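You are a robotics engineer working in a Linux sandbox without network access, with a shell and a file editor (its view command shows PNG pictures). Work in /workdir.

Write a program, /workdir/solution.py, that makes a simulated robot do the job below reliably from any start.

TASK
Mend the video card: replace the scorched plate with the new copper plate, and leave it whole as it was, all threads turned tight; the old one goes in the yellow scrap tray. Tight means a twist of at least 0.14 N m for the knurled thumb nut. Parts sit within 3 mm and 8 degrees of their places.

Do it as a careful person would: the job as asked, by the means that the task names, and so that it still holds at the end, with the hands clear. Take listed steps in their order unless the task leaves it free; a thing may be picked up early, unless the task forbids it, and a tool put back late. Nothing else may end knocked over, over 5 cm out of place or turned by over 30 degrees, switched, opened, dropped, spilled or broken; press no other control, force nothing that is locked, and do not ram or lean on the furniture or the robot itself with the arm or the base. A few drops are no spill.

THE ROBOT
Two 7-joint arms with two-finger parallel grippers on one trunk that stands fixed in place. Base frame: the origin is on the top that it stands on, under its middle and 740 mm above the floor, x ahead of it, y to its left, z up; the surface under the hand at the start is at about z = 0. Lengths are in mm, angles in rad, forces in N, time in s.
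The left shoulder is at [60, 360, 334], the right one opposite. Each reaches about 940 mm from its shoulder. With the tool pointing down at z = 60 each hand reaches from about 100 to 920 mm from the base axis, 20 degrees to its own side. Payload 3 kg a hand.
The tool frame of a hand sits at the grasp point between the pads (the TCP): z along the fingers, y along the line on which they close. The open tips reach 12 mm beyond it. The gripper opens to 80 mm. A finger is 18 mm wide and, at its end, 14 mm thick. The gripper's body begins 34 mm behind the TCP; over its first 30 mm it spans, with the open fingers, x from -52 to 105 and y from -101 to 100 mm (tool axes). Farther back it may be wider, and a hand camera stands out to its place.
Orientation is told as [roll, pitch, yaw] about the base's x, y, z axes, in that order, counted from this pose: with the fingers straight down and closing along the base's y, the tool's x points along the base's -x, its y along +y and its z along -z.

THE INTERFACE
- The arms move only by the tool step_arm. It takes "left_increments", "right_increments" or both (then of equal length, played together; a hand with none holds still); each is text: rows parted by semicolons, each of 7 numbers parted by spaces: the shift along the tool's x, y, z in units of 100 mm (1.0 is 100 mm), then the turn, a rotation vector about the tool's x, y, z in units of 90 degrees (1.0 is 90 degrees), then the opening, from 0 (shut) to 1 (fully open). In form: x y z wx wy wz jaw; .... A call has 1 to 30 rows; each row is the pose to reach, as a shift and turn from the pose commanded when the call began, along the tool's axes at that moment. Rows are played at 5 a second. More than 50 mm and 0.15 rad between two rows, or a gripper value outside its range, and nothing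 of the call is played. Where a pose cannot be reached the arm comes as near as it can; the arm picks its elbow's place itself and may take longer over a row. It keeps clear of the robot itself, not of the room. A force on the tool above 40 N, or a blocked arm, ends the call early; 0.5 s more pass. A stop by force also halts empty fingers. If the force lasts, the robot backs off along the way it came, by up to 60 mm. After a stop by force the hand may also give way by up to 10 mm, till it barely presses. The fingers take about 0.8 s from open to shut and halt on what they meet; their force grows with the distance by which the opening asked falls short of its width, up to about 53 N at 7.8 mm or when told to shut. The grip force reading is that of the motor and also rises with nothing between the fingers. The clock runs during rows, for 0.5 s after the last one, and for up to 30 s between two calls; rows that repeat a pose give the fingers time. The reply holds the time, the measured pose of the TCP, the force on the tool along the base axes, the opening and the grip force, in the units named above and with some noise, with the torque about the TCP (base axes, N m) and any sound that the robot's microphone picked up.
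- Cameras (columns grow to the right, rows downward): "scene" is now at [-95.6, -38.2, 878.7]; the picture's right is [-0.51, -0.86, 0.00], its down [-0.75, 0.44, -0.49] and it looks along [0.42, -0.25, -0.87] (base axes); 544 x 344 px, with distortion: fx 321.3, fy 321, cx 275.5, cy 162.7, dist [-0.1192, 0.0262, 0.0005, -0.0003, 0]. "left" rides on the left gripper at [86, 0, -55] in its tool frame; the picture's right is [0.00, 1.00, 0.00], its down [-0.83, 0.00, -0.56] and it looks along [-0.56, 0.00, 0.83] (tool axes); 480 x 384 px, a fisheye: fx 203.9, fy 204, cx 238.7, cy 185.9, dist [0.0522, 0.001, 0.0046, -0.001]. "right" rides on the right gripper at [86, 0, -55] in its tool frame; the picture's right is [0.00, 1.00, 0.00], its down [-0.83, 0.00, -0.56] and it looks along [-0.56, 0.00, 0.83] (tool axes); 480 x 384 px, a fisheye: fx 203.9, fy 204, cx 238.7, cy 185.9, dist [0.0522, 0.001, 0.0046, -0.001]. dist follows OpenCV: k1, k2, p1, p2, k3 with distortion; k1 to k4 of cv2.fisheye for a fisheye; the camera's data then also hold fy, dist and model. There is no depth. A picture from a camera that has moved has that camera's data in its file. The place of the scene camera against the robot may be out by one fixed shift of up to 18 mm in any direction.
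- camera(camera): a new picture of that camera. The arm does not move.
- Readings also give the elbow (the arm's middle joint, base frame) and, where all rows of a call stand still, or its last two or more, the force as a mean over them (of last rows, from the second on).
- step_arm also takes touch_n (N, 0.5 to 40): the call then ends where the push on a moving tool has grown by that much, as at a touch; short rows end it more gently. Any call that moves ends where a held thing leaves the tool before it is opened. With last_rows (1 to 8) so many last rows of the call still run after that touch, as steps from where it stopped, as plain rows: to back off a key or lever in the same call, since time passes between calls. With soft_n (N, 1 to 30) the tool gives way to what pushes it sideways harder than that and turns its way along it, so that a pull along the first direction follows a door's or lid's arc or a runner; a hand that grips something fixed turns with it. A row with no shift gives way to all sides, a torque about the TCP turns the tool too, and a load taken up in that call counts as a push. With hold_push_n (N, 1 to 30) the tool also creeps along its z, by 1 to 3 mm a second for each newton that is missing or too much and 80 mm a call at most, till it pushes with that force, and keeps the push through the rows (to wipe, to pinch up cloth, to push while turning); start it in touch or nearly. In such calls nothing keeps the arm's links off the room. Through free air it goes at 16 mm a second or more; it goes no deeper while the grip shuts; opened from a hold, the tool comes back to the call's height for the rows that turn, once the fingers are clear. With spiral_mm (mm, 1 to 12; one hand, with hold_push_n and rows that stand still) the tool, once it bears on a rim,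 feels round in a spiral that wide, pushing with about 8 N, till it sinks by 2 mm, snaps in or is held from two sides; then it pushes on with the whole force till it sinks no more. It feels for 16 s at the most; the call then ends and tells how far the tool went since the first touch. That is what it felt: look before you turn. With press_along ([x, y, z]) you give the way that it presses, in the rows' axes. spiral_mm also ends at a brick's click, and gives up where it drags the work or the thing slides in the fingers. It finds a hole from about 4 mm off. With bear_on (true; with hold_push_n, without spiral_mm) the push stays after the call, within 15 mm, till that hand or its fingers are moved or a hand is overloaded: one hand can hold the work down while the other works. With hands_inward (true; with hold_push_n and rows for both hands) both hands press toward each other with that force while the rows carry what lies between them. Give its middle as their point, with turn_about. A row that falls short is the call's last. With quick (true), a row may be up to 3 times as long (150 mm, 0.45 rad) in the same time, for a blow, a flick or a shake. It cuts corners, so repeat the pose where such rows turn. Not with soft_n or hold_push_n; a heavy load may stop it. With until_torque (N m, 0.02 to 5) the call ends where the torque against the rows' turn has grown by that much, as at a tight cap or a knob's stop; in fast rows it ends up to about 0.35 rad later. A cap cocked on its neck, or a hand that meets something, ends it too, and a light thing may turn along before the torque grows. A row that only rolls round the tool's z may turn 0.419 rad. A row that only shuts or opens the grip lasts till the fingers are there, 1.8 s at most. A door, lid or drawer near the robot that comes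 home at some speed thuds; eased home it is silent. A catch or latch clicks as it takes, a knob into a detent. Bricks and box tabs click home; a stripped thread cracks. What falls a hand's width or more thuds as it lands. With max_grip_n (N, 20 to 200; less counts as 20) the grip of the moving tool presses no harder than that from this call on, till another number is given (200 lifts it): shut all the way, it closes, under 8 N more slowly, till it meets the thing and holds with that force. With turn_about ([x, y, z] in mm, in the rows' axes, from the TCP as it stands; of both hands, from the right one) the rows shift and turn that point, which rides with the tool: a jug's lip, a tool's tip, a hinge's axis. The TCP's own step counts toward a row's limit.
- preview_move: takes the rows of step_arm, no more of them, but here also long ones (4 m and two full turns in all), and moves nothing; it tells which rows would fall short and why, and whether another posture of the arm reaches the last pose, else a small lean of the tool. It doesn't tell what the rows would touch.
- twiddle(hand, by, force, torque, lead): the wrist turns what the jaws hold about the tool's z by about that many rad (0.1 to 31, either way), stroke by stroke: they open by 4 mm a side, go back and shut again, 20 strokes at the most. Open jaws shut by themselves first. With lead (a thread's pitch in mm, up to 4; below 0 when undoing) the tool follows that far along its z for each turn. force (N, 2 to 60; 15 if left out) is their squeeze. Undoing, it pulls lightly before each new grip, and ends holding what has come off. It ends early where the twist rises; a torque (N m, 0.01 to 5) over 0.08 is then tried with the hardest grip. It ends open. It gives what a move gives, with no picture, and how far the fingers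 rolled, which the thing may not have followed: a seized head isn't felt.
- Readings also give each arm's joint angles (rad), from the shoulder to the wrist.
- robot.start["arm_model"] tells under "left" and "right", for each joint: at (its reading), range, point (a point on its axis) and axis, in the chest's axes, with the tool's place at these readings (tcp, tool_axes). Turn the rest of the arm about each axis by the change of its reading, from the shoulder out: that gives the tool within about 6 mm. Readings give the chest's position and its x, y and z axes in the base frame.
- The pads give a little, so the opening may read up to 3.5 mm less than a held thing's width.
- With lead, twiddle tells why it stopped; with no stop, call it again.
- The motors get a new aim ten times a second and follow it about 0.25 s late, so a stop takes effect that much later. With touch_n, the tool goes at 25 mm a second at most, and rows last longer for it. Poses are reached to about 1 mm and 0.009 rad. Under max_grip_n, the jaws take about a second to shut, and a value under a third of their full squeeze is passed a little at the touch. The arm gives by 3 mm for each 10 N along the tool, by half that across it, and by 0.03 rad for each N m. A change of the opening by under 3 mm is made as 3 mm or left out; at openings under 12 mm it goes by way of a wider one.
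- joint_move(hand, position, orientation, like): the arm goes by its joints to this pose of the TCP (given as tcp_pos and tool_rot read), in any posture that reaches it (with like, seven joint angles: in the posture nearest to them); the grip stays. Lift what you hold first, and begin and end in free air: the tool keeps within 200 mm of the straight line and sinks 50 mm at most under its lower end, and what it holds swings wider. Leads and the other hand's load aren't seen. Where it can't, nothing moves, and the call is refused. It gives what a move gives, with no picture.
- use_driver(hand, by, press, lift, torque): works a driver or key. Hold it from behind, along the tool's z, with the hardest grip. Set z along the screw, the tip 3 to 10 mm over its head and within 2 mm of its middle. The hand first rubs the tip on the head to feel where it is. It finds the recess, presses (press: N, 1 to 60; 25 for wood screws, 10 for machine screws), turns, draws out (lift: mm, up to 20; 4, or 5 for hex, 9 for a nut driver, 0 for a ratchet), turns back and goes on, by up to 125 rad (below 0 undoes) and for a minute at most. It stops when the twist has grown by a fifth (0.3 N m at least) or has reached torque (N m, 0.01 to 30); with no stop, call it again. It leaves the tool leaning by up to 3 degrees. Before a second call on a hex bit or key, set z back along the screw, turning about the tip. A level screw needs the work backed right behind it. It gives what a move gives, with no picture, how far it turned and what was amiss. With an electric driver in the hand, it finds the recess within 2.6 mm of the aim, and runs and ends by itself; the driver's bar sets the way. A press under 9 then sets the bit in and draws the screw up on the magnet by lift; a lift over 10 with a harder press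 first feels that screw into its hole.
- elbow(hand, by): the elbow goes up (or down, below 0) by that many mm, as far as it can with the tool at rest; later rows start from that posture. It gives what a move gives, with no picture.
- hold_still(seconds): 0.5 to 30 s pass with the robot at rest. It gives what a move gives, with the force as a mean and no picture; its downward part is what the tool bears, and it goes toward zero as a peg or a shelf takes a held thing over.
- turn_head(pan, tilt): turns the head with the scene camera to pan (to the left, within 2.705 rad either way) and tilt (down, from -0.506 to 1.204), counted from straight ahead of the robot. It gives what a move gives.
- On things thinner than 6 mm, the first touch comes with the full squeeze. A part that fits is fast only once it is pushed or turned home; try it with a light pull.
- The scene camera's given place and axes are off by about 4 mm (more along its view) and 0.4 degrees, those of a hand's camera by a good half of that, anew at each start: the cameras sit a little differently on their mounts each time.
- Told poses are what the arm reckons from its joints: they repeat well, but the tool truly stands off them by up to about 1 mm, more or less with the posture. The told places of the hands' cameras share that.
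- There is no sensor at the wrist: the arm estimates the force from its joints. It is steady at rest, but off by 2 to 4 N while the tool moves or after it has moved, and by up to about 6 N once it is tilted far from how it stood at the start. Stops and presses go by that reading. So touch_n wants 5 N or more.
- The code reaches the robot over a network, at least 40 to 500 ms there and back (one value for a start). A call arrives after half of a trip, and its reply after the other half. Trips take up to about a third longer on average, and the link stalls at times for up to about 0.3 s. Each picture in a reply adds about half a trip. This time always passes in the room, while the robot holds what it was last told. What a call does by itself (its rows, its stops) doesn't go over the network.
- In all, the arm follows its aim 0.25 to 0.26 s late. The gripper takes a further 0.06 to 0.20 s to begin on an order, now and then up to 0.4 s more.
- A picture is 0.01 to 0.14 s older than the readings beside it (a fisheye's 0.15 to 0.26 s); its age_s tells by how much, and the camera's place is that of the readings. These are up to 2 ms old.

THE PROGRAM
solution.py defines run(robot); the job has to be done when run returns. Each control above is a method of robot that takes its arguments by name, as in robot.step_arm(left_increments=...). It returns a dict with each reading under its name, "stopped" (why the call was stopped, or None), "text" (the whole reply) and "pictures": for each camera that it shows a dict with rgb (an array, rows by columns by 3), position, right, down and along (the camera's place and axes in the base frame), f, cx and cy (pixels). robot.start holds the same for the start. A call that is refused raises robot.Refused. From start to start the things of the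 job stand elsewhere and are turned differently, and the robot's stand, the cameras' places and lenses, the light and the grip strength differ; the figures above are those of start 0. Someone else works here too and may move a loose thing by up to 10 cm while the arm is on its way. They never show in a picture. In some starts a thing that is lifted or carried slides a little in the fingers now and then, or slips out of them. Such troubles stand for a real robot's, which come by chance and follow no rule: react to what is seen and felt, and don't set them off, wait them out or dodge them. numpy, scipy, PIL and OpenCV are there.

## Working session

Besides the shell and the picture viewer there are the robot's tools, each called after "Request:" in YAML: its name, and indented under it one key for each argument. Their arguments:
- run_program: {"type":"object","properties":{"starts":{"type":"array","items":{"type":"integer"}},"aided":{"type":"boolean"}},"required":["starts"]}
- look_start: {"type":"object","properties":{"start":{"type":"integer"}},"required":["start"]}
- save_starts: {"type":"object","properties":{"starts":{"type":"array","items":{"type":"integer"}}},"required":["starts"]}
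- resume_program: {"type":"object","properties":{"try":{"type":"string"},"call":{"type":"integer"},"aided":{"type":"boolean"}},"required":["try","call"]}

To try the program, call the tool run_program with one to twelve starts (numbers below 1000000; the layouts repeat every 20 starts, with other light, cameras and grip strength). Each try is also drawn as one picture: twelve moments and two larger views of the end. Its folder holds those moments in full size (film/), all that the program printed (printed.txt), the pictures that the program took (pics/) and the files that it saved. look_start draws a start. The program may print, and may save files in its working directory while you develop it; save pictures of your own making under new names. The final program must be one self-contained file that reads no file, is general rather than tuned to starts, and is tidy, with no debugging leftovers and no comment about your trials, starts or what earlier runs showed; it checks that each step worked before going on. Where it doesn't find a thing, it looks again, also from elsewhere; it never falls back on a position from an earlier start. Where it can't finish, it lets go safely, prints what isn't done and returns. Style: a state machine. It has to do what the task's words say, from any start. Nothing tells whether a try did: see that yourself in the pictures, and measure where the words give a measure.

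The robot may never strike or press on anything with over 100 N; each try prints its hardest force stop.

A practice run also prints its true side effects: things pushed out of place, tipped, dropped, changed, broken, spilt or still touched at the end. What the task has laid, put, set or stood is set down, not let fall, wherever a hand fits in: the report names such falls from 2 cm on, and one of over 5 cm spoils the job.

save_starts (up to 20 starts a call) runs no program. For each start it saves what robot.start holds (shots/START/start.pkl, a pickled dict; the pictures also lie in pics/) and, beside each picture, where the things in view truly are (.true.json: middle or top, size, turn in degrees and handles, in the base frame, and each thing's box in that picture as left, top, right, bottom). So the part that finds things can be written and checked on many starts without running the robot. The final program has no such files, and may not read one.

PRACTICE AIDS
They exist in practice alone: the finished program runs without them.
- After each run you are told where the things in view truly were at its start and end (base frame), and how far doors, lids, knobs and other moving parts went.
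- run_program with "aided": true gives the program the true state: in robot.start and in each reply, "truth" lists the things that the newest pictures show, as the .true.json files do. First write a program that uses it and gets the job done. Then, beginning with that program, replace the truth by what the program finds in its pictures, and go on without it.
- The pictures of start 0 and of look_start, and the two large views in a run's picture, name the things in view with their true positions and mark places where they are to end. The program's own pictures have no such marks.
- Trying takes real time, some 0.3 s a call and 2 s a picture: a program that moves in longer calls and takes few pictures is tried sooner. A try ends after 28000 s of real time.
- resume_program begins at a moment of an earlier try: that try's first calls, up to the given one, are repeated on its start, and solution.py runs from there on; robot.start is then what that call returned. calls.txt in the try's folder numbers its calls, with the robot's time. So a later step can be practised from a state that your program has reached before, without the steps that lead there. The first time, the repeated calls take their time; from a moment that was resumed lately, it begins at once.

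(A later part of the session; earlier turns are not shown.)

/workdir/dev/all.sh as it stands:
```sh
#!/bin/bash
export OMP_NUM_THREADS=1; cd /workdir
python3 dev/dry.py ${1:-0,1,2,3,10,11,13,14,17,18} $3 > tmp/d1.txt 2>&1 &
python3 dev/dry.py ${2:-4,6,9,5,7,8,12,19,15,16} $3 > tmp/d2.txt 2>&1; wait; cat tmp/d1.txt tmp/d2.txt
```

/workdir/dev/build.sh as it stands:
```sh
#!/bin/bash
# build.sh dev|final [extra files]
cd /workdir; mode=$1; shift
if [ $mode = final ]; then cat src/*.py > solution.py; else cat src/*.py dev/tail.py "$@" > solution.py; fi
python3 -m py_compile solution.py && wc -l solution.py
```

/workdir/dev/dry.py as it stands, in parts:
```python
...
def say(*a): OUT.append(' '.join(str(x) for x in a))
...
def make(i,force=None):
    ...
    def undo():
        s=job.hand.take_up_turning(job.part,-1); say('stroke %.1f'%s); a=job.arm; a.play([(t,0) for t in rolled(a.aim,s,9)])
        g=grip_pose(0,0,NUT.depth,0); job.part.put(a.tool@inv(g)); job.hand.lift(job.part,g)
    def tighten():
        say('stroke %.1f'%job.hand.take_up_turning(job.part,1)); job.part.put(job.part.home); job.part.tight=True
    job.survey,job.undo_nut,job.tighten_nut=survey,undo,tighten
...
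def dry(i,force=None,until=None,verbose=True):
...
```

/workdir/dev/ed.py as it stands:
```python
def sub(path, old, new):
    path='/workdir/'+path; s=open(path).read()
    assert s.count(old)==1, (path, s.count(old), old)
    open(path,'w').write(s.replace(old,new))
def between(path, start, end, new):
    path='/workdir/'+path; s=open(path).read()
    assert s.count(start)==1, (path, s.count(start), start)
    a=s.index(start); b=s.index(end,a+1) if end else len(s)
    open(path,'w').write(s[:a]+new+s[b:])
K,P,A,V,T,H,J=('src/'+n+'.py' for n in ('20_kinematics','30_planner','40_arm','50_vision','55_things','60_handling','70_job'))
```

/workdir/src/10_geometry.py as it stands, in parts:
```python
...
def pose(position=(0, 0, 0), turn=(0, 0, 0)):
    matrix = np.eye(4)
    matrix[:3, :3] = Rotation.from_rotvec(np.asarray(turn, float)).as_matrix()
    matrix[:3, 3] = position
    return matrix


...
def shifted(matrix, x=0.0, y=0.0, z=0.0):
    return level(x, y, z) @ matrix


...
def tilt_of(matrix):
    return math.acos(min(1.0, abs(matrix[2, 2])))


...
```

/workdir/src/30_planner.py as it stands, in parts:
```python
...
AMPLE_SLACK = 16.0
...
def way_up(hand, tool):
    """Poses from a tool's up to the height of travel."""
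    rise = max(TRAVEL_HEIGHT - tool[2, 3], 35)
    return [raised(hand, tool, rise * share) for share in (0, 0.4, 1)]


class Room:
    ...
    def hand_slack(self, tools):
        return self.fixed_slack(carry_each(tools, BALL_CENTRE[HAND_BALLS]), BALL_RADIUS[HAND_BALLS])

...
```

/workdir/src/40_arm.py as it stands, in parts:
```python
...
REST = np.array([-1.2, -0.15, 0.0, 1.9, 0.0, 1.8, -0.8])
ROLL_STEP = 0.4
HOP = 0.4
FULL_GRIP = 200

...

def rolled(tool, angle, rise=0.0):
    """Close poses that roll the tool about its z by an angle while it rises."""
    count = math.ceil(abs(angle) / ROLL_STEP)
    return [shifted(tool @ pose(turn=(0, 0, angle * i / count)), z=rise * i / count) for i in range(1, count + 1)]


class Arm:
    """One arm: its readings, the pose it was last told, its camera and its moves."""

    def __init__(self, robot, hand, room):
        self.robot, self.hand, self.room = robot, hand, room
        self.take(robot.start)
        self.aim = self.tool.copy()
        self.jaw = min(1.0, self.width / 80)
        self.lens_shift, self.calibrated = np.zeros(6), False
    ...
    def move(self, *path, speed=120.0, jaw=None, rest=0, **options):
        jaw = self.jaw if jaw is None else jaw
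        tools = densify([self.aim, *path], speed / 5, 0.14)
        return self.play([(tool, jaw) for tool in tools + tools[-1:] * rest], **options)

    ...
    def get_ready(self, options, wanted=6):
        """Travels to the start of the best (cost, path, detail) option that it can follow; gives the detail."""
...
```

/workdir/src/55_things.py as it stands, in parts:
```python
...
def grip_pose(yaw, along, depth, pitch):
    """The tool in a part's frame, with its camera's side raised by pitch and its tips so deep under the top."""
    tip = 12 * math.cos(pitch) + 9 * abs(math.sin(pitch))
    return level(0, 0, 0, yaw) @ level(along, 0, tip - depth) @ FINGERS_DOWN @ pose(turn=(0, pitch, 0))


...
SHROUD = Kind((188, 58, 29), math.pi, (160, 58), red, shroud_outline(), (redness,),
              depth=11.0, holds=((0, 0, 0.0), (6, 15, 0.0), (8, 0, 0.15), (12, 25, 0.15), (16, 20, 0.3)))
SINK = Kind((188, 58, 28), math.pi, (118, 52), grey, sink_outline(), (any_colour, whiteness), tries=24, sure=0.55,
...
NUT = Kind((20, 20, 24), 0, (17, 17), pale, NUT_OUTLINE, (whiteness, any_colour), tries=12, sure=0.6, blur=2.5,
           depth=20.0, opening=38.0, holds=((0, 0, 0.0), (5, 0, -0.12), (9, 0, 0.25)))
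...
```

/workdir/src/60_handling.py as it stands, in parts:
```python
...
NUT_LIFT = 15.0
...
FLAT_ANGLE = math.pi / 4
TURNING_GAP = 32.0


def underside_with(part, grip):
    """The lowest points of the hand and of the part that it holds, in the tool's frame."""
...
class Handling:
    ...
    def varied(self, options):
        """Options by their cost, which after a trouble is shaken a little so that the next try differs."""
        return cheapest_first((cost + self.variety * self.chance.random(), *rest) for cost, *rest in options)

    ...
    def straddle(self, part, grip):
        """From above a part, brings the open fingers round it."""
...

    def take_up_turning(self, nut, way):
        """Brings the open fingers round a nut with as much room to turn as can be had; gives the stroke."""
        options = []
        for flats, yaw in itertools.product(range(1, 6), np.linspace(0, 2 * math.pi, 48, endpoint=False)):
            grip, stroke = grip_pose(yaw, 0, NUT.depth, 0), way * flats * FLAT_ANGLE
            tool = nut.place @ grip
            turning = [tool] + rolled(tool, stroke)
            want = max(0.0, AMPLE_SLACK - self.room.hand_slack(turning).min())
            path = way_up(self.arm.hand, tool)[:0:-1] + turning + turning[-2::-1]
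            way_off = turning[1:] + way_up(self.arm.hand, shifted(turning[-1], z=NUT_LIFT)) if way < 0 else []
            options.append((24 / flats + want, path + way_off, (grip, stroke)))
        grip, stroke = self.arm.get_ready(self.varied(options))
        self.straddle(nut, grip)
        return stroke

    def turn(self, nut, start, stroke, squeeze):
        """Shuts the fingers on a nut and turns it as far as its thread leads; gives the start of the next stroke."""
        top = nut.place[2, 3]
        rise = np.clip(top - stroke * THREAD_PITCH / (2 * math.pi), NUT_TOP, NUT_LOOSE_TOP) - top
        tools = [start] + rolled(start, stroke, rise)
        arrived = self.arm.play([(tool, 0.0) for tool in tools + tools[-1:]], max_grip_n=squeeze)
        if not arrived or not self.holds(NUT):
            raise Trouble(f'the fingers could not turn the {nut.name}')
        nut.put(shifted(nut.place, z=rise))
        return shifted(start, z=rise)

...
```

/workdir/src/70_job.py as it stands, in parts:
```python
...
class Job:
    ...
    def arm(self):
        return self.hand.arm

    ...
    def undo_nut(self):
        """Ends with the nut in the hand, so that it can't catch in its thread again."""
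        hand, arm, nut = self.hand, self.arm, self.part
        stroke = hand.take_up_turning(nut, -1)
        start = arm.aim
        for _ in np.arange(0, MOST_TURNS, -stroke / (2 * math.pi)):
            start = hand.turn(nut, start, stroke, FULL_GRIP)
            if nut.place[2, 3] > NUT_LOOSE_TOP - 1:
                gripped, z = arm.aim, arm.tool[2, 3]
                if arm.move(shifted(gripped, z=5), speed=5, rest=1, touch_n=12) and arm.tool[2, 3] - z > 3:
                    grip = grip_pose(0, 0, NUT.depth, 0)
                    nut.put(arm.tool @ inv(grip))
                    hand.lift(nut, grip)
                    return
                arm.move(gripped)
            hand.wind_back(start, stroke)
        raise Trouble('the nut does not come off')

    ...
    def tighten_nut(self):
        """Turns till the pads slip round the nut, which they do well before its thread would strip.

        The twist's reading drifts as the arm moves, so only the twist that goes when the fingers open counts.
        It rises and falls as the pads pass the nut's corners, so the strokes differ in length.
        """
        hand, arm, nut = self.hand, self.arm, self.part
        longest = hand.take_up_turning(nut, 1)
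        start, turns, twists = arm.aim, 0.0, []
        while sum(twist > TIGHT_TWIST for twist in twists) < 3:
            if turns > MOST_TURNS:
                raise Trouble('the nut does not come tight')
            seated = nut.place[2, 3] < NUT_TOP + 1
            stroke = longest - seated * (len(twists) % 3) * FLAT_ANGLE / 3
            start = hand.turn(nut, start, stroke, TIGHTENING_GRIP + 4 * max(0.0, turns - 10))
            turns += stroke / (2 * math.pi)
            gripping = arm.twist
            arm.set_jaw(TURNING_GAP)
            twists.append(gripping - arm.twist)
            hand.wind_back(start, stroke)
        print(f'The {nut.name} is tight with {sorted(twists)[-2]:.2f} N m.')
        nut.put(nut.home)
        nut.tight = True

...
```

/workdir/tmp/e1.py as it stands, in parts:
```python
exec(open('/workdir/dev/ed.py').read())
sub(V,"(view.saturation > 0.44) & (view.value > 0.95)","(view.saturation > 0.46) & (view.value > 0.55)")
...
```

```bash
cd /workdir; cat > tmp/e2.py <<'E'
exec(open('/workdir/dev/ed.py').read())
between(A,"def rolled(","class Arm",'''def rolled(tool, angle, rise=0.0):
    """Close poses that turn the tool clockwise about the upright through its grasp point while it rises."""
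    count = math.ceil(abs(angle) / (ROLL_STEP if tilt_of(tool) < 0.05 else TURN_STEP))
    axis = tool[2, :3] * -1 if tilt_of(tool) >= 0.05 else np.array([0.0, 0.0, 1.0])
    return [shifted(tool @ pose(turn=axis * angle * i / count), z=rise * i / count) for i in range(1, count + 1)]


''')
sub(A,"ROLL_STEP = 0.4\n","ROLL_STEP = 0.4\nTURN_STEP = 0.14\n")
sub(A,"speed / 5, 0.14)","speed / 5, TURN_STEP)")
sub(A,'''    count = math.ceil(abs(angle) / (ROLL_STEP if tilt_of(tool) < 0.05 else TURN_STEP))
    axis = tool[2, :3] * -1 if tilt_of(tool) >= 0.05 else np.array([0.0, 0.0, 1.0])
''','''    axis, step = (np.array([0.0, 0.0, 1.0]), ROLL_STEP) if tilt_of(tool) < 0.05 else (-tool[2, :3], TURN_STEP)
    count = math.ceil(abs(angle) / step)
''')
between(H,"    def take_up_turning","    def turn(",'''    def take_up_turning(self, nut, way):
        """Brings the open fingers round a nut with as much room to turn as can be had; gives the grip and the stroke."""
        options = []
        for (cost, flats, pitch), yaw in itertools.product(TURNINGS, np.linspace(0, 2 * math.pi, 48, endpoint=False)):
            grip, stroke = grip_pose(yaw, 0, NUT.depth, pitch), way * flats * FLAT_ANGLE
            tool = nut.place @ grip
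            turning = [tool] + rolled(tool, stroke)
            want = max(0.0, AMPLE_SLACK - self.room.hand_slack(turning).min())
            turning = turning[:-1:2] + turning[-1:]
            path = way_up(self.arm.hand, tool)[:0:-1] + turning + turning[-2::-1]
            way_off = turning[1:] + way_up(self.arm.hand, shifted(turning[-1], z=NUT_LIFT)) if way < 0 else []
            options.append((cost + want, path + way_off, (grip, stroke)))
        grip, stroke = self.arm.get_ready(self.varied(options))
        self.straddle(nut, grip)
        return grip, stroke

''')
sub(H,"TURNING_GAP = 32.0\n","""TURNING_GAP = 32.0
TURNINGS = [(0, 5, 0.0), (1, 4, 0.0), (3, 3, 0.0), (7, 2, 0.0), (10, 2, 0.2), (10, 2, -0.2),
            (17, 1, 0.0), (19, 1, 0.25), (19, 1, -0.25)]  # (cost, flats in a stroke, pitch)
""")
sub(J,"        stroke = hand.take_up_turning(nut, -1)","        grip, stroke = hand.take_up_turning(nut, -1)")
sub(J,"                    grip = grip_pose(0, 0, NUT.depth, 0)\n","")
sub(J,"longest = hand.take_up_turning(nut, 1)","_, longest = hand.take_up_turning(nut, 1)")
D='dev/dry.py'
sub(D,"s=job.hand.take_up_turning(job.part,-1); say('stroke %.1f'%s)","g,s=job.hand.take_up_turning(job.part,-1); say('stroke %.1f tilt %.2f'%(s,tilt_of(g)))")
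sub(D,"g=grip_pose(0,0,NUT.depth,0); job.part.put","job.part.put")
sub(D,"say('stroke %.1f'%job.hand.take_up_turning(job.part,1));","g,s=job.hand.take_up_turning(job.part,1); say('stroke %.1f tilt %.2f'%(s,tilt_of(g)));")
E
python3 tmp/e2.py && dev/build.sh dev && time dev/all.sh 0,13 18,17 v
```

```text
1886 solution.py
0 right SURVEY F- hops 20 slack 8 2s {'right': -1.8, 'left': -18.7} low views 4 
0 right UNDO_NUT0 F+ hops 12 slack 9 3s stroke -1.6 tilt 0.20 
0 right PARK_NUT0 F+ hops 0 slack 9 6s [190.  40.  90.]
0 right UNDO_NUT1 F+ hops 2 slack 9 8s stroke -3.9 tilt 0.00 
0 right PARK_NUT1 F+ hops 0 slack 9 0s [-110.  115.  180.]
0 right PARK_COOLER F+ hops 4 slack 6 5s [-215.   -5.  -90.]
0 right PARK_COOLER F- hops 11 slack 7 1s [ 40. 115.   0.]
0 right SCRAP_OLD_PLATE F- hops 5 slack 7 4s 
0 right FIT_NEW_PLATE F- hops 3 slack 6 2s 
0 right SEAT_COOLER F- hops 2 slack 3 1s 
0 right SEAT_COOLER F- hops 11 slack 7 3s 
0 right SET_NUT1 F- hops 4 slack 9 7s 
0 right TIGHTEN_NUT1 F+ hops 11 slack 15 5s stroke 3.9 tilt 0.00 
0 right SET_NUT0 F+ hops 3 slack 6 4s 
0 right TIGHTEN_NUT0 F+ hops 2 slack 11 1s stroke 1.6 tilt 0.00 
0 right INSPECT F+ hops 7 slack 6 1s 
13 right SURVEY F+ hops 17 slack 15 1s {'right': -2.6, 'left': -35.8} low views 4 
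13 right UNDO_NUT0 F+ hops 4 slack 9 7s stroke -2.4 tilt 0.00 
13 right PARK_NUT0 F+ hops 0 slack 9 6s [265.  -5. 150.]
13 right UNDO_NUT1 F+ hops 4 slack 2 2s stroke -1.6 tilt 0.00 
13 right PARK_NUT1 F+ hops 0 slack 2 2s [190.  -5.  90.]
13 right PARK_COOLER n hops 22 slack -2 2s HIGH [ 220. -245.    0.]
13 right PARK_COOLER F- hops 10 slack 1 2s [-230. -110.   90.]
13 right SCRAP_OLD_PLATE n hops 13 slack 2 6s 
13 right FIT_NEW_PLATE n hops 1 slack 4 2s 
13 right SEAT_COOLER F- hops 14 slack 1 4s 
13 right SEAT_COOLER F- hops 21 slack 1 2s HIGH 
13 right SET_NUT1 F- hops 4 slack 9 5s 
13 right TIGHTEN_NUT1 F+ hops 13 slack 11 6s stroke 1.6 tilt 0.00 
13 right SET_NUT0 F+ hops 10 slack 9 4s 
13 right TIGHTEN_NUT0 F+ hops 1 slack 17 4s stroke 3.1 tilt 0.00 
13 right INSPECT F+ hops 6 slack 13 0s 
18 right SURVEY F+ hops 19 slack 17 1s {'right': -2.1, 'left': -22.9} low views 4 
18 right UNDO_NUT0 F+ hops 4 slack 9 2s stroke -1.6 tilt 0.20 
18 right PARK_NUT0 F+ hops 0 slack 9 3s [190.  25. 120.]
18 right UNDO_NUT1 F+ hops 3 slack 4 10s stroke -3.1 tilt 0.00 
18 right PARK_NUT1 F+ hops 0 slack 2 2s [-140.  -80.  180.]
18 right PARK_COOLER F- hops 21 slack -51 2s HIGH [ 265. -185.    0.]
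18 right PARK_COOLER F- hops 5 slack 8 2s [-230.  -80.   90.]
18 right SCRAP_OLD_PLATE F- hops 4 slack 0 1s 
18 right FIT_NEW_PLATE F- hops 19 slack 1 18s HIGH 
18 right SEAT_COOLER F- hops 4 slack 2 1s 
18 right SEAT_COOLER TROUBLE the arm found no way HIGH 0s
18 left SEAT_COOLER TROUBLE the arm found no way HIGH 0s
17 right SURVEY F- hops 17 slack 16 3s {'right': -3.0, 'left': -35.8} low views 4 
17 right UNDO_NUT0 F+ hops 13 slack 9 23s stroke -2.4 tilt 0.00 
17 right PARK_NUT0 F+ hops 0 slack 9 6s [205.  -5. 150.]
17 right UNDO_NUT1 F+ hops 4 slack 9 2s stroke -1.6 tilt 0.20 
17 right PARK_NUT1 F+ hops 0 slack 8 3s [325.  -5. 120.]
17 right PARK_COOLER F- hops 10 slack -2 3s HIGH [ 235. -230. -150.]
17 right PARK_COOLER F- hops 4 slack 2 3s [-215.   10.   60.]
17 right SCRAP_OLD_PLATE n hops 10 slack -1000 2s SHORT ['move', 'hover', 'straddle', 'fetch'] 4/7 [ 245. -380.   57.] [-1.64 -0.17  1.22  3.04  1.09  0.94  0.1 ] 
17 right FIT_NEW_PLATE n hops 3 slack 3 1s 
17 right SEAT_COOLER F+ hops 10 slack 7 2s HIGH 
17 right SEAT_COOLER F+ hops 10 slack 1 1s 
17 right SET_NUT1 F- hops 12 slack 8 6s 
17 right TIGHTEN_NUT1 F- hops 2 slack 10 1s stroke 1.6 tilt 0.20 
17 right SET_NUT0 F- hops 6 slack 9 4s 
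17 right TIGHTEN_NUT0 F+ hops 12 slack 13 5s stroke 3.1 tilt 0.00 
17 right INSPECT F+ hops 6 slack 5 0s 
real	1m50.003s
user	3m35.713s
sys	0m1.955s
```

```bash
cd /workdir; cat > tmp/e3.py <<'E'
exec(open('/workdir/dev/ed.py').read())
sub(T,"(12, 25, 0.15), (16, 20, 0.3)))","(9, 25, 0.15), (12, 38, 0.2), (16, 52, 0.25)))")
sub(P,"for share in (0, 0.4, 1)]","for share in (0, 0.3, 0.62, 1)]")
E
python3 tmp/e3.py && dev/build.sh dev && time dev/all.sh 0,13,11 18,17,14 v
```

```text
1886 solution.py
0 right SURVEY F- hops 20 slack 8 2s {'right': -1.8, 'left': -18.7} low views 4 
0 right UNDO_NUT0 F+ hops 12 slack 9 3s stroke -1.6 tilt 0.20 
0 right PARK_NUT0 F+ hops 0 slack 9 6s [190.  40.  90.]
0 right UNDO_NUT1 F+ hops 2 slack 9 8s stroke -3.9 tilt 0.00 
0 right PARK_NUT1 F+ hops 0 slack 9 0s [-110.  115.  180.]
0 right PARK_COOLER F+ hops 4 slack 6 5s [-215.   -5.  -90.]
0 right PARK_COOLER F- hops 11 slack 7 1s [ 40. 115.   0.]
0 right SCRAP_OLD_PLATE F- hops 5 slack 7 4s 
0 right FIT_NEW_PLATE F- hops 2 slack -1 2s 
0 right SEAT_COOLER F- hops 3 slack 3 1s 
0 right SEAT_COOLER F- hops 11 slack 7 2s 
0 right SET_NUT1 F- hops 4 slack 9 7s 
0 right TIGHTEN_NUT1 F+ hops 11 slack 15 6s stroke 3.9 tilt 0.00 
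0 right SET_NUT0 F+ hops 3 slack 6 4s 
0 right TIGHTEN_NUT0 F+ hops 2 slack 11 1s stroke 1.6 tilt 0.00 
0 right INSPECT F+ hops 7 slack 6 1s 
13 right SURVEY F+ hops 17 slack 15 1s {'right': -2.6, 'left': -35.8} low views 4 
13 right UNDO_NUT0 F+ hops 4 slack 9 7s stroke -2.4 tilt 0.00 
13 right PARK_NUT0 F+ hops 0 slack 9 7s [265.  -5. 150.]
13 right UNDO_NUT1 F+ hops 4 slack 2 2s stroke -1.6 tilt 0.00 
13 right PARK_NUT1 F+ hops 0 slack 2 3s [190.  -5.  90.]
13 right PARK_COOLER n hops 22 slack -2 3s HIGH [ 220. -245.    0.]
13 right PARK_COOLER F- hops 10 slack 1 2s [-230. -110.   90.]
13 right SCRAP_OLD_PLATE n hops 13 slack 2 6s 
13 right FIT_NEW_PLATE n hops 1 slack 4 2s 
13 right SEAT_COOLER F- hops 14 slack 1 3s 
13 right SEAT_COOLER F- hops 21 slack 1 2s HIGH 
13 right SET_NUT1 F- hops 4 slack 9 5s 
13 right TIGHTEN_NUT1 F+ hops 13 slack 11 5s stroke 1.6 tilt 0.00 
13 right SET_NUT0 F+ hops 10 slack 9 4s 
13 right TIGHTEN_NUT0 F+ hops 1 slack 17 4s stroke 3.1 tilt 0.00 
13 right INSPECT F+ hops 6 slack 13 0s 
11 right SURVEY F+ hops 15 slack 15 1s {'right': -2.5, 'left': -35.8} low views 4 
11 right UNDO_NUT0 F+ hops 4 slack 9 7s stroke -2.4 tilt 0.00 
11 right PARK_NUT0 F+ hops 0 slack 9 7s [130. 115. 150.]
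11 right UNDO_NUT1 F+ hops 4 slack 9 2s stroke -1.6 tilt 0.20 
11 right PARK_NUT1 F+ hops 0 slack 9 0s [190.  10.  90.]
11 right PARK_COOLER F+ hops 3 slack 8 6s [-230.  -80.   90.]
11 right PARK_COOLER F+ hops 4 slack 3 2s [-20. 100.   0.]
11 right SCRAP_OLD_PLATE n hops 5 slack 2 3s 
11 right FIT_NEW_PLATE n hops 2 slack 3 2s 
11 right SEAT_COOLER F+ hops 6 slack 3 1s 
11 right SEAT_COOLER F+ hops 4 slack 0 1s 
11 right SET_NUT1 F+ hops 2 slack 9 5s 
11 right TIGHTEN_NUT1 F+ hops 1 slack 11 1s stroke 1.6 tilt 0.00 
11 right SET_NUT0 F+ hops 4 slack 9 5s 
11 right TIGHTEN_NUT0 F+ hops 1 slack 17 4s stroke 3.1 tilt 0.00 
11 right INSPECT F+ hops 6 slack 13 0s 
18 right SURVEY F+ hops 19 slack 17 1s {'right': -2.1, 'left': -22.9} low views 4 
18 right UNDO_NUT0 F+ hops 4 slack 9 2s stroke -1.6 tilt 0.20 
18 right PARK_NUT0 F+ hops 0 slack 9 3s [190.  25. 120.]
18 right UNDO_NUT1 F+ hops 3 slack 4 10s stroke -3.1 tilt 0.00 
18 right PARK_NUT1 F+ hops 0 slack 2 3s [-140.  -80.  180.]
18 right PARK_COOLER F- hops 21 slack -51 2s HIGH [ 265. -185.    0.]
18 right PARK_COOLER F- hops 5 slack 8 2s [-230.  -80.   90.]
18 right SCRAP_OLD_PLATE F- hops 4 slack 0 1s 
18 right FIT_NEW_PLATE F- hops 19 slack 1 17s HIGH 
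18 right SEAT_COOLER F- hops 4 slack 2 1s 
18 right SEAT_COOLER F- hops 11 slack 4 1s HIGH 
18 right SET_NUT1 F- hops 4 slack 8 3s 
18 right TIGHTEN_NUT1 F+ hops 15 slack 13 5s stroke 3.9 tilt 0.00 
18 right SET_NUT0 F+ hops 3 slack 9 3s 
18 right TIGHTEN_NUT0 F+ hops 3 slack 11 1s stroke 1.6 tilt 0.00 
18 right INSPECT F+ hops 5 slack 9 1s 
17 right SURVEY F- hops 17 slack 16 2s {'right': -3.0, 'left': -35.8} low views 4 
17 right UNDO_NUT0 F+ hops 13 slack 9 24s stroke -2.4 tilt 0.00 
17 right PARK_NUT0 F+ hops 0 slack 9 7s [205.  -5. 150.]
17 right UNDO_NUT1 F+ hops 4 slack 9 2s stroke -1.6 tilt 0.20 
17 right PARK_NUT1 F+ hops 0 slack 8 1s [325.  -5. 120.]
17 right PARK_COOLER F- hops 11 slack 1 4s [-230. -215.   90.]
17 right PARK_COOLER F- hops 5 slack 2 2s [-215.   10.   60.]
17 right SCRAP_OLD_PLATE n hops 12 slack 2 3s 
17 right FIT_NEW_PLATE n hops 2 slack 3 1s 
17 right SEAT_COOLER F+ hops 11 slack 7 2s HIGH 
17 right SEAT_COOLER F+ hops 10 slack 9 1s 
17 right SET_NUT1 F- hops 13 slack 8 6s 
17 right TIGHTEN_NUT1 F- hops 2 slack 10 1s stroke 1.6 tilt 0.20 
17 right SET_NUT0 F- hops 6 slack 9 4s 
17 right TIGHTEN_NUT0 F+ hops 11 slack 13 5s stroke 3.1 tilt 0.00 
17 right INSPECT F+ hops 6 slack 5 0s 
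14 right SURVEY F+ hops 17 slack 15 1s {'right': -2.5, 'left': -35.8} low views 4 
14 right UNDO_NUT0 F+ hops 4 slack 9 6s stroke -2.4 tilt 0.00 
14 right PARK_NUT0 F+ hops 0 slack 9 5s [160. 115. 150.]
14 right UNDO_NUT1 F+ hops 4 slack 9 2s stroke -1.6 tilt 0.20 
14 right PARK_NUT1 F+ hops 0 slack 9 1s [205.  10.  90.]
14 right PARK_COOLER F+ hops 3 slack 6 4s [-215.   10.   60.]
14 right PARK_COOLER F+ hops 4 slack 3 2s [ 10. 115.   0.]
14 right SCRAP_OLD_PLATE n hops 4 slack 2 3s 
14 right FIT_NEW_PLATE n hops 2 slack 3 2s 
14 right SEAT_COOLER F+ hops 7 slack 7 2s HIGH 
14 right SEAT_COOLER F+ hops 5 slack -1 1s 
14 right SET_NUT1 F+ hops 2 slack 9 6s 
14 right TIGHTEN_NUT1 F+ hops 1 slack 11 1s stroke 1.6 tilt 0.00 
14 right SET_NUT0 F+ hops 4 slack 9 6s 
14 right TIGHTEN_NUT0 F+ hops 5 slack 20 4s stroke 3.1 tilt 0.00 
14 right INSPECT F+ hops 5 slack 13 0s 
real	2m49.953s
user	5m23.746s
sys	0m2.493s
```

Request:
run_program:
  starts: [20,23,31,33,37,38,24,29,47,28,39,36]
  aided: true

```text
start 20: the program ran to its end; ended at 971 s after 425 calls; force stops 0; side effects: none; picture: runs/026_start20/film.png
truly, at the start (base frame, mm): copper plate middle [193.0, -496.0, 16.0], turned -67.0 degrees; wide heat sink middle [245.0, -280.0, 30.0], turned -90.0 degrees; card fan middle [245.0, -247.0, 42.0], turned -90.0 degrees; card fan middle [245.0, -313.0, 42.0], turned -90.0 degrees; fan shroud middle [245.0, -280.0, 37.0], turned -90.0 degrees; knurled thumb nut middle [245.0, -194.0, 64.0], turned -90.0 degrees; knurled thumb nut middle [245.0, -366.0, 64.0], turned -90.0 degrees; yellow scrap tray top [366.0, -568.0, 4.0], turned 90.0 degrees; video card leaflet middle [575.0, -270.0, 133.0], turned -100.0 degrees; yellow scrap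 tray middle [366.0, -568.0, 12.0], turned -90.0 degrees; plate holder middle [209.0, -532.0, 7.0], turned -67.0 degrees; white keycap middle [339.0, 192.0, 6.0], turned -83.0 degrees
truly, at the end (base frame, mm): copper plate middle [245.0, -280.0, 17.0], turned 90.0 degrees; wide heat sink middle [374.0, -309.0, 10.0], turned -91.0 degrees; card fan middle [375.0, -276.0, 22.0], turned -91.0 degrees; card fan middle [374.0, -342.0, 22.0], turned -91.0 degrees; fan shroud middle [204.0, -48.0, 15.0], turned -150.0 degrees; knurled thumb nut middle [363.0, -161.0, 12.0], turned -129.0 degrees; knurled thumb nut middle [290.0, -473.0, 12.0], turned -77.0 degrees; scorched plate middle [360.0, -567.0, 7.0], turned -89.0 degrees; yellow scrap tray top [366.0, -568.0, 4.0], turned 90.0 degrees
Trouble at "put the heat sink and the shroud back": the heat sink slid in the fingers.
Trouble at "put the heat sink and the shroud back": the heat sink slid in the fingers.
Trouble at "put the heat sink and the shroud back": the heat sink slid in the fingers.
Trouble at "put the heat sink and the shroud back": the heat sink does not go into its place.
Trouble at "put the heat sink and the shroud back": the heat sink slid in the fingers.
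Not done: put the heat sink and the shroud back; put the thumb nuts back; turn the thumb nuts tight; check the card.
end t971 calls 425

start 23: the program ran to its end; ended at 1319 s after 712 calls; force stops 1, the hardest at 45 N; side effects: none; picture: runs/026_start23/film.png
truly, at the start (base frame, mm): copper plate middle [219.0, -485.0, 16.0], turned -101.0 degrees; wide heat sink middle [245.0, -280.0, 30.0], turned -90.0 degrees; card fan middle [245.0, -247.0, 42.0], turned -90.0 degrees; card fan middle [245.0, -313.0, 42.0], turned -90.0 degrees; fan shroud middle [245.0, -280.0, 37.0], turned -90.0 degrees; knurled thumb nut middle [245.0, -194.0, 64.0], turned -90.0 degrees; knurled thumb nut middle [245.0, -366.0, 64.0], turned -90.0 degrees; yellow scrap tray top [366.0, -568.0, 4.0], turned 90.0 degrees; video card leaflet middle [553.0, -391.0, 133.0], turned -95.0 degrees; yellow scrap tray middle [366.0, -568.0, 12.0], turned -90.0 degrees; plate holder middle [211.0, -523.0, 7.0], turned -101.0 degrees; white keycap middle [339.0, 192.0, 6.0], turned -83.0 degrees; yellow keycap middle [341.0, 241.0, 6.0], turned -84.0 degrees
truly, at the end (base frame, mm): wide heat sink middle [244.0, -280.0, 30.0], turned -90.0 degrees; card fan middle [244.0, -247.0, 42.0], turned -90.0 degrees; card fan middle [244.0, -313.0, 42.0], turned -90.0 degrees; fan shroud middle [245.0, -280.0, 37.0], turned -90.0 degrees; knurled thumb nut middle [245.0, -194.0, 64.0], turned -72.0 degrees; knurled thumb nut middle [245.0, -366.0, 64.0], turned 94.0 degrees; scorched plate middle [366.0, -569.0, 7.0], turned -45.0 degrees; yellow scrap tray top [366.0, -568.0, 4.0], turned 90.0 degrees
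Trouble at "put the scorched plate in the tray": the scorched plate was held up on its way.
Trouble at "put the scorched plate in the tray": the scorched plate slipped out of the fingers.
The second nut is tight with 0.40 N m.
Trouble at "turn the thumb nuts tight": the fingers could not turn the first nut.
The first nut is tight with 0.31 N m.
The card is mended.
end t1319 calls 712

start 31: the program ran to its end; ended at 974 s after 536 calls; force stops 0; side effects: none; picture: runs/026_start31/film.png
truly, at the start (base frame, mm): copper plate middle [142.0, -541.0, 16.0], turned -72.0 degrees; wide heat sink middle [245.0, -380.0, 30.0], turned -90.0 degrees; card fan middle [245.0, -347.0, 42.0], turned -90.0 degrees; card fan middle [245.0, -413.0, 42.0], turned -90.0 degrees; fan shroud middle [245.0, -380.0, 37.0], turned -90.0 degrees; knurled thumb nut middle [245.0, -294.0, 64.0], turned -90.0 degrees; knurled thumb nut middle [245.0, -466.0, 64.0], turned -90.0 degrees; yellow scrap tray top [366.0, -668.0, 4.0], turned 90.0 degrees; plate holder middle [154.0, -578.0, 7.0], turned -72.0 degrees; video card leaflet middle [530.0, -334.0, 133.0], turned -79.0 degrees; white keycap middle [339.0, 92.0, 6.0], turned -83.0 degrees
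truly, at the end (base frame, mm): copper plate middle [142.0, -541.0, 16.0], turned -72.0 degrees; wide heat sink middle [346.0, -375.0, 10.0], turned -90.0 degrees; card fan middle [345.0, -342.0, 22.0], turned -90.0 degrees; card fan middle [346.0, -408.0, 22.0], turned -89.0 degrees; fan shroud middle [166.0, -119.0, 15.0], turned -30.0 degrees; knurled thumb nut middle [255.0, -572.0, 12.0], turned -23.0 degrees; knurled thumb nut middle [363.0, -509.0, 12.0], turned 59.0 degrees; scorched plate middle [245.0, -380.0, 17.0], turned -90.0 degrees; yellow scrap tray top [366.0, -668.0, 4.0], turned 90.0 degrees
Trouble at "put the scorched plate in the tray": the arm found no way.
Trouble at "put the scorched plate in the tray": the arm found no way.
Trouble at "put the scorched plate in the tray": the arm found no way.
Trouble at "put the scorched plate in the tray": the arm found no way.
Trouble at "put the scorched plate in the tray": the arm found no way.
Not done: put the scorched plate in the tray; fit the copper plate; put the heat sink and the shroud back; put the thumb nuts back; turn the thumb nuts tight; check the card.
end t974 calls 536

start 33: the program ran to its end; ended at 546 s after 235 calls; force stops 2, the hardest at 40 N; side effects: none; picture: runs/026_start33/film.png
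truly, at the start (base frame, mm): copper plate middle [145.0, -585.0, 16.0], turned -118.0 degrees; wide heat sink middle [245.0, -380.0, 30.0], turned -90.0 degrees; card fan middle [245.0, -347.0, 42.0], turned -90.0 degrees; card fan middle [245.0, -413.0, 42.0], turned -90.0 degrees; fan shroud middle [245.0, -380.0, 37.0], turned -90.0 degrees; knurled thumb nut middle [245.0, -294.0, 64.0], turned -90.0 degrees; knurled thumb nut middle [245.0, -466.0, 64.0], turned -90.0 degrees; yellow scrap tray top [366.0, -668.0, 4.0], turned 90.0 degrees; video card leaflet middle [442.0, -350.0, 133.0], turned -76.0 degrees; white keycap middle [339.0, 92.0, 6.0], turned -83.0 degrees; yellow keycap middle [341.0, 141.0, 6.0], turned -84.0 degrees; red keycap middle [285.0, 89.0, 6.0], turned -94.0 degrees; keypad leaflet middle [559.0, 320.0, 133.0], turned -90.0 degrees; yellow scrap tray middle [366.0, -668.0, 12.0], turned -90.0 degrees; teal keycap middle [339.0, 194.0, 6.0], turned -77.0 degrees; orange keycap middle [287.0, 142.0, 6.0], turned -4.0 degrees
truly, at the end (base frame, mm): copper plate middle [145.0, -585.0, 16.0], turned -118.0 degrees; wide heat sink middle [246.0, -380.0, 30.0], turned -90.0 degrees; card fan middle [245.0, -347.0, 42.0], turned -90.0 degrees; card fan middle [246.0, -413.0, 42.0], turned -90.0 degrees; fan shroud middle [246.0, -380.0, 38.0], turned -90.0 degrees; knurled thumb nut middle [245.0, -294.0, 66.0], turned -90.0 degrees; knurled thumb nut middle [236.0, -557.0, 12.0], turned 59.0 degrees; yellow scrap tray top [366.0, -668.0, 4.0], turned 90.0 degrees
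Trouble at "undo the thumb nuts": the fingers could not turn the second nut.
Trouble at "undo the thumb nuts": the fingers could not turn the second nut.
Trouble at "take the thumb nuts off": the arm found no way.
Trouble at "take the thumb nuts off": the arm found no way.
Trouble at "take the thumb nuts off": the arm found no way.
Trouble at "take the thumb nuts off": the arm found no way.
Trouble at "take the thumb nuts off": the arm found no way.
Not done: take the thumb nuts off; take the shroud and the heat sink off; put the scorched plate in the tray; fit the copper plate; put the heat sink and the shroud back; put the thumb nuts back; turn the thumb nuts tight; check the card.
end t546 calls 235

start 37: the program ran to its end; ended at 802 s after 394 calls; force stops 0; side effects: none; picture: runs/026_start37/film.png
truly, at the start (base frame, mm): copper plate middle [117.0, -570.0, 16.0], turned -70.0 degrees; wide heat sink middle [245.0, -380.0, 30.0], turned -90.0 degrees; card fan middle [245.0, -347.0, 42.0], turned -90.0 degrees; card fan middle [245.0, -413.0, 42.0], turned -90.0 degrees; fan shroud middle [245.0, -380.0, 37.0], turned -90.0 degrees; knurled thumb nut middle [245.0, -294.0, 64.0], turned -90.0 degrees; knurled thumb nut middle [245.0, -466.0, 64.0], turned -90.0 degrees; yellow scrap tray top [366.0, -668.0, 4.0], turned 90.0 degrees; video card leaflet middle [476.0, -349.0, 133.0], turned -101.0 degrees; white keycap middle [339.0, 92.0, 6.0], turned -83.0 degrees; yellow scrap tray middle [366.0, -668.0, 12.0], turned -90.0 degrees; yellow keycap middle [341.0, 141.0, 6.0], turned -84.0 degrees; plate holder middle [130.0, -607.0, 7.0], turned -70.0 degrees; red keycap middle [285.0, 89.0, 6.0], turned -94.0 degrees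; keypad leaflet middle [559.0, 320.0, 133.0], turned -90.0 degrees; teal keycap middle [339.0, 194.0, 6.0], turned -77.0 degrees
truly, at the end (base frame, mm): copper plate middle [117.0, -570.0, 16.0], turned -70.0 degrees; wide heat sink middle [149.0, -120.0, 10.0], turned -60.0 degrees; card fan middle [133.0, -91.0, 22.0], turned -60.0 degrees; card fan middle [165.0, -148.0, 22.0], turned -60.0 degrees; fan shroud middle [331.0, -134.0, 15.0], turned -120.0 degrees; knurled thumb nut middle [239.0, -661.0, 12.0], turned -4.0 degrees; knurled thumb nut middle [239.0, -586.0, 12.0], turned 30.0 degrees; scorched plate middle [245.0, -380.0, 17.0], turned -90.0 degrees; yellow scrap tray top [366.0, -668.0, 4.0], turned 90.0 degrees
Trouble at "put the scorched plate in the tray": the arm found no way.
Trouble at "put the scorched plate in the tray": the arm found no way.
Trouble at "put the scorched plate in the tray": the arm found no way.
Trouble at "put the scorched plate in the tray": the arm found no way.
Trouble at "put the scorched plate in the tray": the arm found no way.
Not done: put the scorched plate in the tray; fit the copper plate; put the heat sink and the shroud back; put the thumb nuts back; turn the thumb nuts tight; check the card.
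end t802 calls 394

start 38: the program ran to its end; ended at 731 s after 299 calls; force stops 0; side effects: none; picture: runs/026_start38/film.png
truly, at the start (base frame, mm): copper plate middle [179.0, -531.0, 16.0], turned -99.0 degrees; wide heat sink middle [245.0, -330.0, 30.0], turned -90.0 degrees; card fan middle [245.0, -297.0, 42.0], turned -90.0 degrees; card fan middle [245.0, -363.0, 42.0], turned -90.0 degrees; fan shroud middle [245.0, -330.0, 37.0], turned -90.0 degrees; knurled thumb nut middle [245.0, -244.0, 64.0], turned -90.0 degrees; knurled thumb nut middle [245.0, -416.0, 64.0], turned -90.0 degrees; yellow scrap tray top [366.0, -618.0, 4.0], turned 90.0 degrees; video card leaflet middle [456.0, -316.0, 133.0], turned -77.0 degrees; yellow scrap tray middle [366.0, -618.0, 12.0], turned -90.0 degrees; plate holder middle [173.0, -570.0, 7.0], turned -99.0 degrees; white keycap middle [339.0, 142.0, 6.0], turned -83.0 degrees; red keycap middle [285.0, 139.0, 6.0], turned -94.0 degrees; yellow keycap middle [341.0, 190.0, 6.0], turned -84.0 degrees; orange keycap middle [287.0, 192.0, 6.0], turned -4.0 degrees; green keycap middle [235.0, 140.0, 6.0], turned -4.0 degrees
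truly, at the end (base frame, mm): copper plate middle [179.0, -531.0, 16.0], turned -99.0 degrees; wide heat sink middle [245.0, -330.0, 30.0], turned -90.0 degrees; card fan middle [245.0, -297.0, 42.0], turned -90.0 degrees; card fan middle [245.0, -363.0, 42.0], turned -90.0 degrees; fan shroud middle [76.0, -189.0, 15.0], turned -30.0 degrees; knurled thumb nut middle [226.0, -159.0, 12.0], turned -165.0 degrees; knurled thumb nut middle [268.0, -519.0, 12.0], turned 22.0 degrees; yellow scrap tray top [366.0, -618.0, 4.0], turned 90.0 degrees
Trouble at "take the shroud and the heat sink off": the arm found no way.
Trouble at "take the shroud and the heat sink off": the arm found no way.
Trouble at "take the shroud and the heat sink off": the arm found no way.
Trouble at "take the shroud and the heat sink off": the arm found no way.
Trouble at "take the shroud and the heat sink off": the arm found no way.
Not done: take the shroud and the heat sink off; put the scorched plate in the tray; fit the copper plate; put the heat sink and the shroud back; put the thumb nuts back; turn the thumb nuts tight; check the card.
end t730 calls 299

start 24: the program ran to its end; ended at 507 s after 272 calls; force stops 0; side effects: gpu plate old was dropped, not set down; picture: runs/026_start24/film.png
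truly, at the start (base frame, mm): copper plate middle [104.0, 174.0, 16.0], turned -163.0 degrees; wide heat sink middle [258.0, 194.0, 30.0], turned -135.0 degrees; card fan middle [281.0, 218.0, 42.0], turned -135.0 degrees; card fan middle [235.0, 171.0, 42.0], turned -135.0 degrees; fan shroud middle [258.0, 194.0, 37.0], turned -135.0 degrees; knurled thumb nut middle [319.0, 255.0, 64.0], turned -135.0 degrees; knurled thumb nut middle [197.0, 134.0, 64.0], turned -135.0 degrees; yellow scrap tray top [140.0, -95.0, 4.0], turned 45.0 degrees; video card leaflet middle [454.0, 43.0, 133.0], turned -154.0 degrees; green keycap middle [584.0, 533.0, 6.0], turned -49.0 degrees; red keycap middle [618.0, 498.0, 6.0], turned -139.0 degrees; purple keycap middle [621.0, 574.0, 6.0], turned -135.0 degrees; orange keycap middle [657.0, 534.0, 6.0], turned -49.0 degrees; white keycap middle [659.0, 462.0, 6.0], turned -128.0 degrees; black keycap middle [659.0, 606.0, 6.0], turned -140.0 degrees; yellow keycap middle [694.0, 494.0, 6.0], turned -129.0 degrees
truly, at the end (base frame, mm): copper plate middle [104.0, 174.0, 16.0], turned -163.0 degrees; wide heat sink middle [363.0, 499.0, 10.0], turned -105.0 degrees; card fan middle [371.0, 531.0, 22.0], turned -105.0 degrees; card fan middle [354.0, 468.0, 22.0], turned -105.0 degrees; fan shroud middle [249.0, 520.0, 15.0], turned -105.0 degrees; knurled thumb nut middle [363.0, 328.0, 12.0], turned -30.0 degrees; knurled thumb nut middle [416.0, 318.0, 12.0], turned -45.0 degrees; scorched plate middle [18.0, -250.0, 20.0], turned 52.0 degrees; yellow scrap tray top [142.0, -95.0, 4.0], turned 45.0 degrees
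Trouble at "put the scorched plate in the tray": the arm met something on its way.
Trouble at "put things right after a trouble": the scorched plate slipped out of the fingers.
Trouble at "put the scorched plate in the tray": the arm found no way.
Trouble at "put the scorched plate in the tray": the arm found no way.
Trouble at "put the scorched plate in the tray": the arm found no way.
Not done: put the scorched plate in the tray; fit the copper plate; put the heat sink and the shroud back; put the thumb nuts back; turn the thumb nuts tight; check the card.
end t507 calls 272

start 29: the program ran to its end; ended at 869 s after 454 calls; force stops 1, the hardest at 42 N; side effects: none; picture: runs/026_start29/film.png
truly, at the start (base frame, mm): copper plate middle [96.0, 203.0, 16.0], turned -118.0 degrees; wide heat sink middle [258.0, 194.0, 30.0], turned -135.0 degrees; card fan middle [281.0, 218.0, 42.0], turned -135.0 degrees; card fan middle [235.0, 171.0, 42.0], turned -135.0 degrees; fan shroud middle [258.0, 194.0, 37.0], turned -135.0 degrees; knurled thumb nut middle [319.0, 255.0, 64.0], turned -135.0 degrees; knurled thumb nut middle [197.0, 134.0, 64.0], turned -135.0 degrees; yellow scrap tray top [140.0, -95.0, 4.0], turned 45.0 degrees; video card leaflet middle [493.0, 64.0, 133.0], turned -127.0 degrees; green keycap middle [584.0, 533.0, 6.0], turned -49.0 degrees; red keycap middle [618.0, 498.0, 6.0], turned -139.0 degrees; purple keycap middle [621.0, 574.0, 6.0], turned -135.0 degrees; orange keycap middle [657.0, 534.0, 6.0], turned -49.0 degrees; white keycap middle [659.0, 462.0, 6.0], turned -128.0 degrees; black keycap middle [659.0, 606.0, 6.0], turned -140.0 degrees; yellow keycap middle [694.0, 494.0, 6.0], turned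 -129.0 degrees
truly, at the end (base frame, mm): wide heat sink middle [258.0, 195.0, 30.0], turned -135.0 degrees; card fan middle [281.0, 218.0, 42.0], turned -135.0 degrees; card fan middle [234.0, 172.0, 42.0], turned -135.0 degrees; fan shroud middle [258.0, 195.0, 37.0], turned -136.0 degrees; knurled thumb nut middle [319.0, 255.0, 64.0], turned 160.0 degrees; knurled thumb nut middle [197.0, 134.0, 64.0], turned 142.0 degrees; scorched plate middle [139.0, -91.0, 7.0], turned 135.0 degrees; yellow scrap tray top [140.0, -95.0, 4.0], turned 45.0 degrees
The second nut is tight with 0.20 N m.
The first nut is tight with 0.29 N m.
The card is mended.
end t868 calls 454

start 47: the program ran to its end; ended at 849 s after 411 calls; force stops 1, the hardest at 51 N; side effects: none; picture: runs/026_start47/film.png
truly, at the start (base frame, mm): copper plate middle [172.0, -136.0, 16.0], turned -95.0 degrees; wide heat sink middle [195.0, 70.0, 30.0], turned -90.0 degrees; card fan middle [195.0, 103.0, 42.0], turned -90.0 degrees; card fan middle [195.0, 37.0, 42.0], turned -90.0 degrees; fan shroud middle [195.0, 70.0, 37.0], turned -90.0 degrees; knurled thumb nut middle [195.0, 156.0, 64.0], turned -90.0 degrees; knurled thumb nut middle [195.0, -16.0, 64.0], turned -90.0 degrees; yellow scrap tray top [316.0, -218.0, 4.0], turned 90.0 degrees; video card leaflet middle [541.0, 123.0, 133.0], turned -77.0 degrees; yellow scrap tray middle [316.0, -218.0, 12.0], turned -90.0 degrees
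truly, at the end (base frame, mm): wide heat sink middle [195.0, 71.0, 30.0], turned -90.0 degrees; card fan middle [195.0, 104.0, 42.0], turned -90.0 degrees; card fan middle [195.0, 38.0, 42.0], turned -90.0 degrees; fan shroud middle [195.0, 70.0, 37.0], turned -90.0 degrees; knurled thumb nut middle [195.0, 156.0, 64.0], turned -85.0 degrees; knurled thumb nut middle [195.0, -16.0, 64.0], turned -156.0 degrees; scorched plate middle [316.0, -216.0, 7.0], turned -90.0 degrees; yellow scrap tray top [316.0, -218.0, 4.0], turned 90.0 degrees; shortcut keypad middle [195.0, 770.0, 15.0], turned -90.0 degrees
The second nut is tight with 0.25 N m.
The first nut is tight with 0.26 N m.
The card is mended.
end t849 calls 411

start 28: the program ran to its end; ended at 943 s after 474 calls; force stops 1, the hardest at 40 N; side effects: none; picture: runs/026_start28/film.png
truly, at the start (base frame, mm): copper plate middle [191.0, -140.0, 16.0], turned -86.0 degrees; wide heat sink middle [195.0, 70.0, 30.0], turned -90.0 degrees; card fan middle [195.0, 103.0, 42.0], turned -90.0 degrees; card fan middle [195.0, 37.0, 42.0], turned -90.0 degrees; fan shroud middle [195.0, 70.0, 37.0], turned -90.0 degrees; knurled thumb nut middle [195.0, 156.0, 64.0], turned -90.0 degrees; knurled thumb nut middle [195.0, -16.0, 64.0], turned -90.0 degrees; yellow scrap tray top [316.0, -218.0, 4.0], turned 90.0 degrees; video card leaflet middle [538.0, 162.0, 133.0], turned -86.0 degrees; yellow scrap tray middle [316.0, -218.0, 12.0], turned -90.0 degrees; screen care kit leaflet middle [901.0, 60.0, 133.0], turned 90.0 degrees; plate holder middle [194.0, -179.0, 7.0], turned -86.0 degrees
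truly, at the end (base frame, mm): wide heat sink middle [194.0, 70.0, 30.0], turned -90.0 degrees; card fan middle [194.0, 103.0, 42.0], turned -90.0 degrees; card fan middle [194.0, 37.0, 42.0], turned -90.0 degrees; fan shroud middle [194.0, 71.0, 37.0], turned -90.0 degrees; knurled thumb nut middle [195.0, 156.0, 64.0], turned -139.0 degrees; knurled thumb nut middle [195.0, -16.0, 64.0], turned 176.0 degrees; scorched plate middle [313.0, -218.0, 7.0], turned -90.0 degrees; yellow scrap tray top [316.0, -218.0, 4.0], turned 90.0 degrees; shortcut keypad middle [195.0, 770.0, 15.0], turned -90.0 degrees
The second nut is tight with 0.26 N m.
Trouble at "turn the thumb nuts tight": the fingers could not turn the first nut.
The first nut is tight with 0.21 N m.
The card is mended.
end t943 calls 474

start 39: the program ran to its end; ended at 813 s after 431 calls; force stops 3, the hardest at 46 N; side effects: none; picture: runs/026_start39/film.png
truly, at the start (base frame, mm): copper plate middle [113.0, -136.0, 16.0], turned -91.0 degrees; wide heat sink middle [195.0, -30.0, 30.0], turned -90.0 degrees; card fan middle [195.0, 3.0, 42.0], turned -90.0 degrees; card fan middle [195.0, -63.0, 42.0], turned -90.0 degrees; fan shroud middle [195.0, -30.0, 37.0], turned -90.0 degrees; knurled thumb nut middle [195.0, 56.0, 64.0], turned -90.0 degrees; knurled thumb nut middle [195.0, -116.0, 64.0], turned -90.0 degrees; yellow scrap tray top [316.0, -318.0, 4.0], turned 90.0 degrees; video card leaflet middle [551.0, -3.0, 133.0], turned -96.0 degrees; yellow scrap tray middle [316.0, -318.0, 12.0], turned -90.0 degrees
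truly, at the end (base frame, mm): wide heat sink middle [195.0, -29.0, 30.0], turned -90.0 degrees; card fan middle [195.0, 4.0, 42.0], turned -90.0 degrees; card fan middle [195.0, -62.0, 42.0], turned -90.0 degrees; fan shroud middle [194.0, -30.0, 37.0], turned -90.0 degrees; knurled thumb nut middle [195.0, 56.0, 64.0], turned 86.0 degrees; knurled thumb nut middle [195.0, -116.0, 64.0], turned -178.0 degrees; scorched plate middle [316.0, -318.0, 7.0], turned -90.0 degrees; yellow scrap tray top [316.0, -318.0, 4.0], turned 90.0 degrees
Trouble at "undo the thumb nuts": the fingers could not turn the second nut.
The second nut is tight with 0.23 N m.
The first nut is tight with 0.29 N m.
The card is mended.
end t813 calls 431

start 36: the program ran to its end; ended at 259 s after 161 calls; force stops 8, the hardest at 69 N; side effects: none; picture: runs/026_start36/film.png
truly, at the start (base frame, mm): copper plate middle [278.0, 55.0, 16.0], turned 20.0 degrees; wide heat sink middle [95.0, -124.0, 30.0], turned 45.0 degrees; card fan middle [72.0, -147.0, 42.0], turned 45.0 degrees; card fan middle [119.0, -100.0, 42.0], turned 45.0 degrees; fan shroud middle [95.0, -124.0, 37.0], turned 45.0 degrees; knurled thumb nut middle [35.0, -185.0, 64.0], turned 45.0 degrees; knurled thumb nut middle [156.0, -63.0, 64.0], turned 45.0 degrees; yellow scrap tray top [214.0, 166.0, 4.0], turned -135.0 degrees
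truly, at the end (base frame, mm): copper plate middle [278.0, 55.0, 16.0], turned 20.0 degrees; wide heat sink middle [96.0, -124.0, 30.0], turned 45.0 degrees; card fan middle [72.0, -147.0, 42.0], turned 45.0 degrees; card fan middle [119.0, -101.0, 42.0], turned 45.0 degrees; fan shroud middle [96.0, -124.0, 37.0], turned 45.0 degrees; knurled thumb nut middle [35.0, -185.0, 64.0], turned 45.0 degrees; knurled thumb nut middle [156.0, -63.0, 64.0], turned 160.0 degrees; yellow scrap tray top [214.0, 166.0, 4.0], turned -135.0 degrees
Trouble at "undo the thumb nuts": the fingers could not turn the first nut.
Trouble at "undo the thumb nuts": the fingers could not turn the first nut.
Trouble at "undo the thumb nuts": the fingers could not turn the first nut.
Trouble at "undo the thumb nuts": the fingers could not turn the first nut.
Trouble at "undo the thumb nuts": the fingers could not turn the first nut.
Not done: undo the thumb nuts; take the thumb nuts off; take the shroud and the heat sink off; put the scorched plate in the tray; fit the copper plate; put the heat sink and the shroud back; put the thumb nuts back; turn the thumb nuts tight; check the card.
end t259 calls 161
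```

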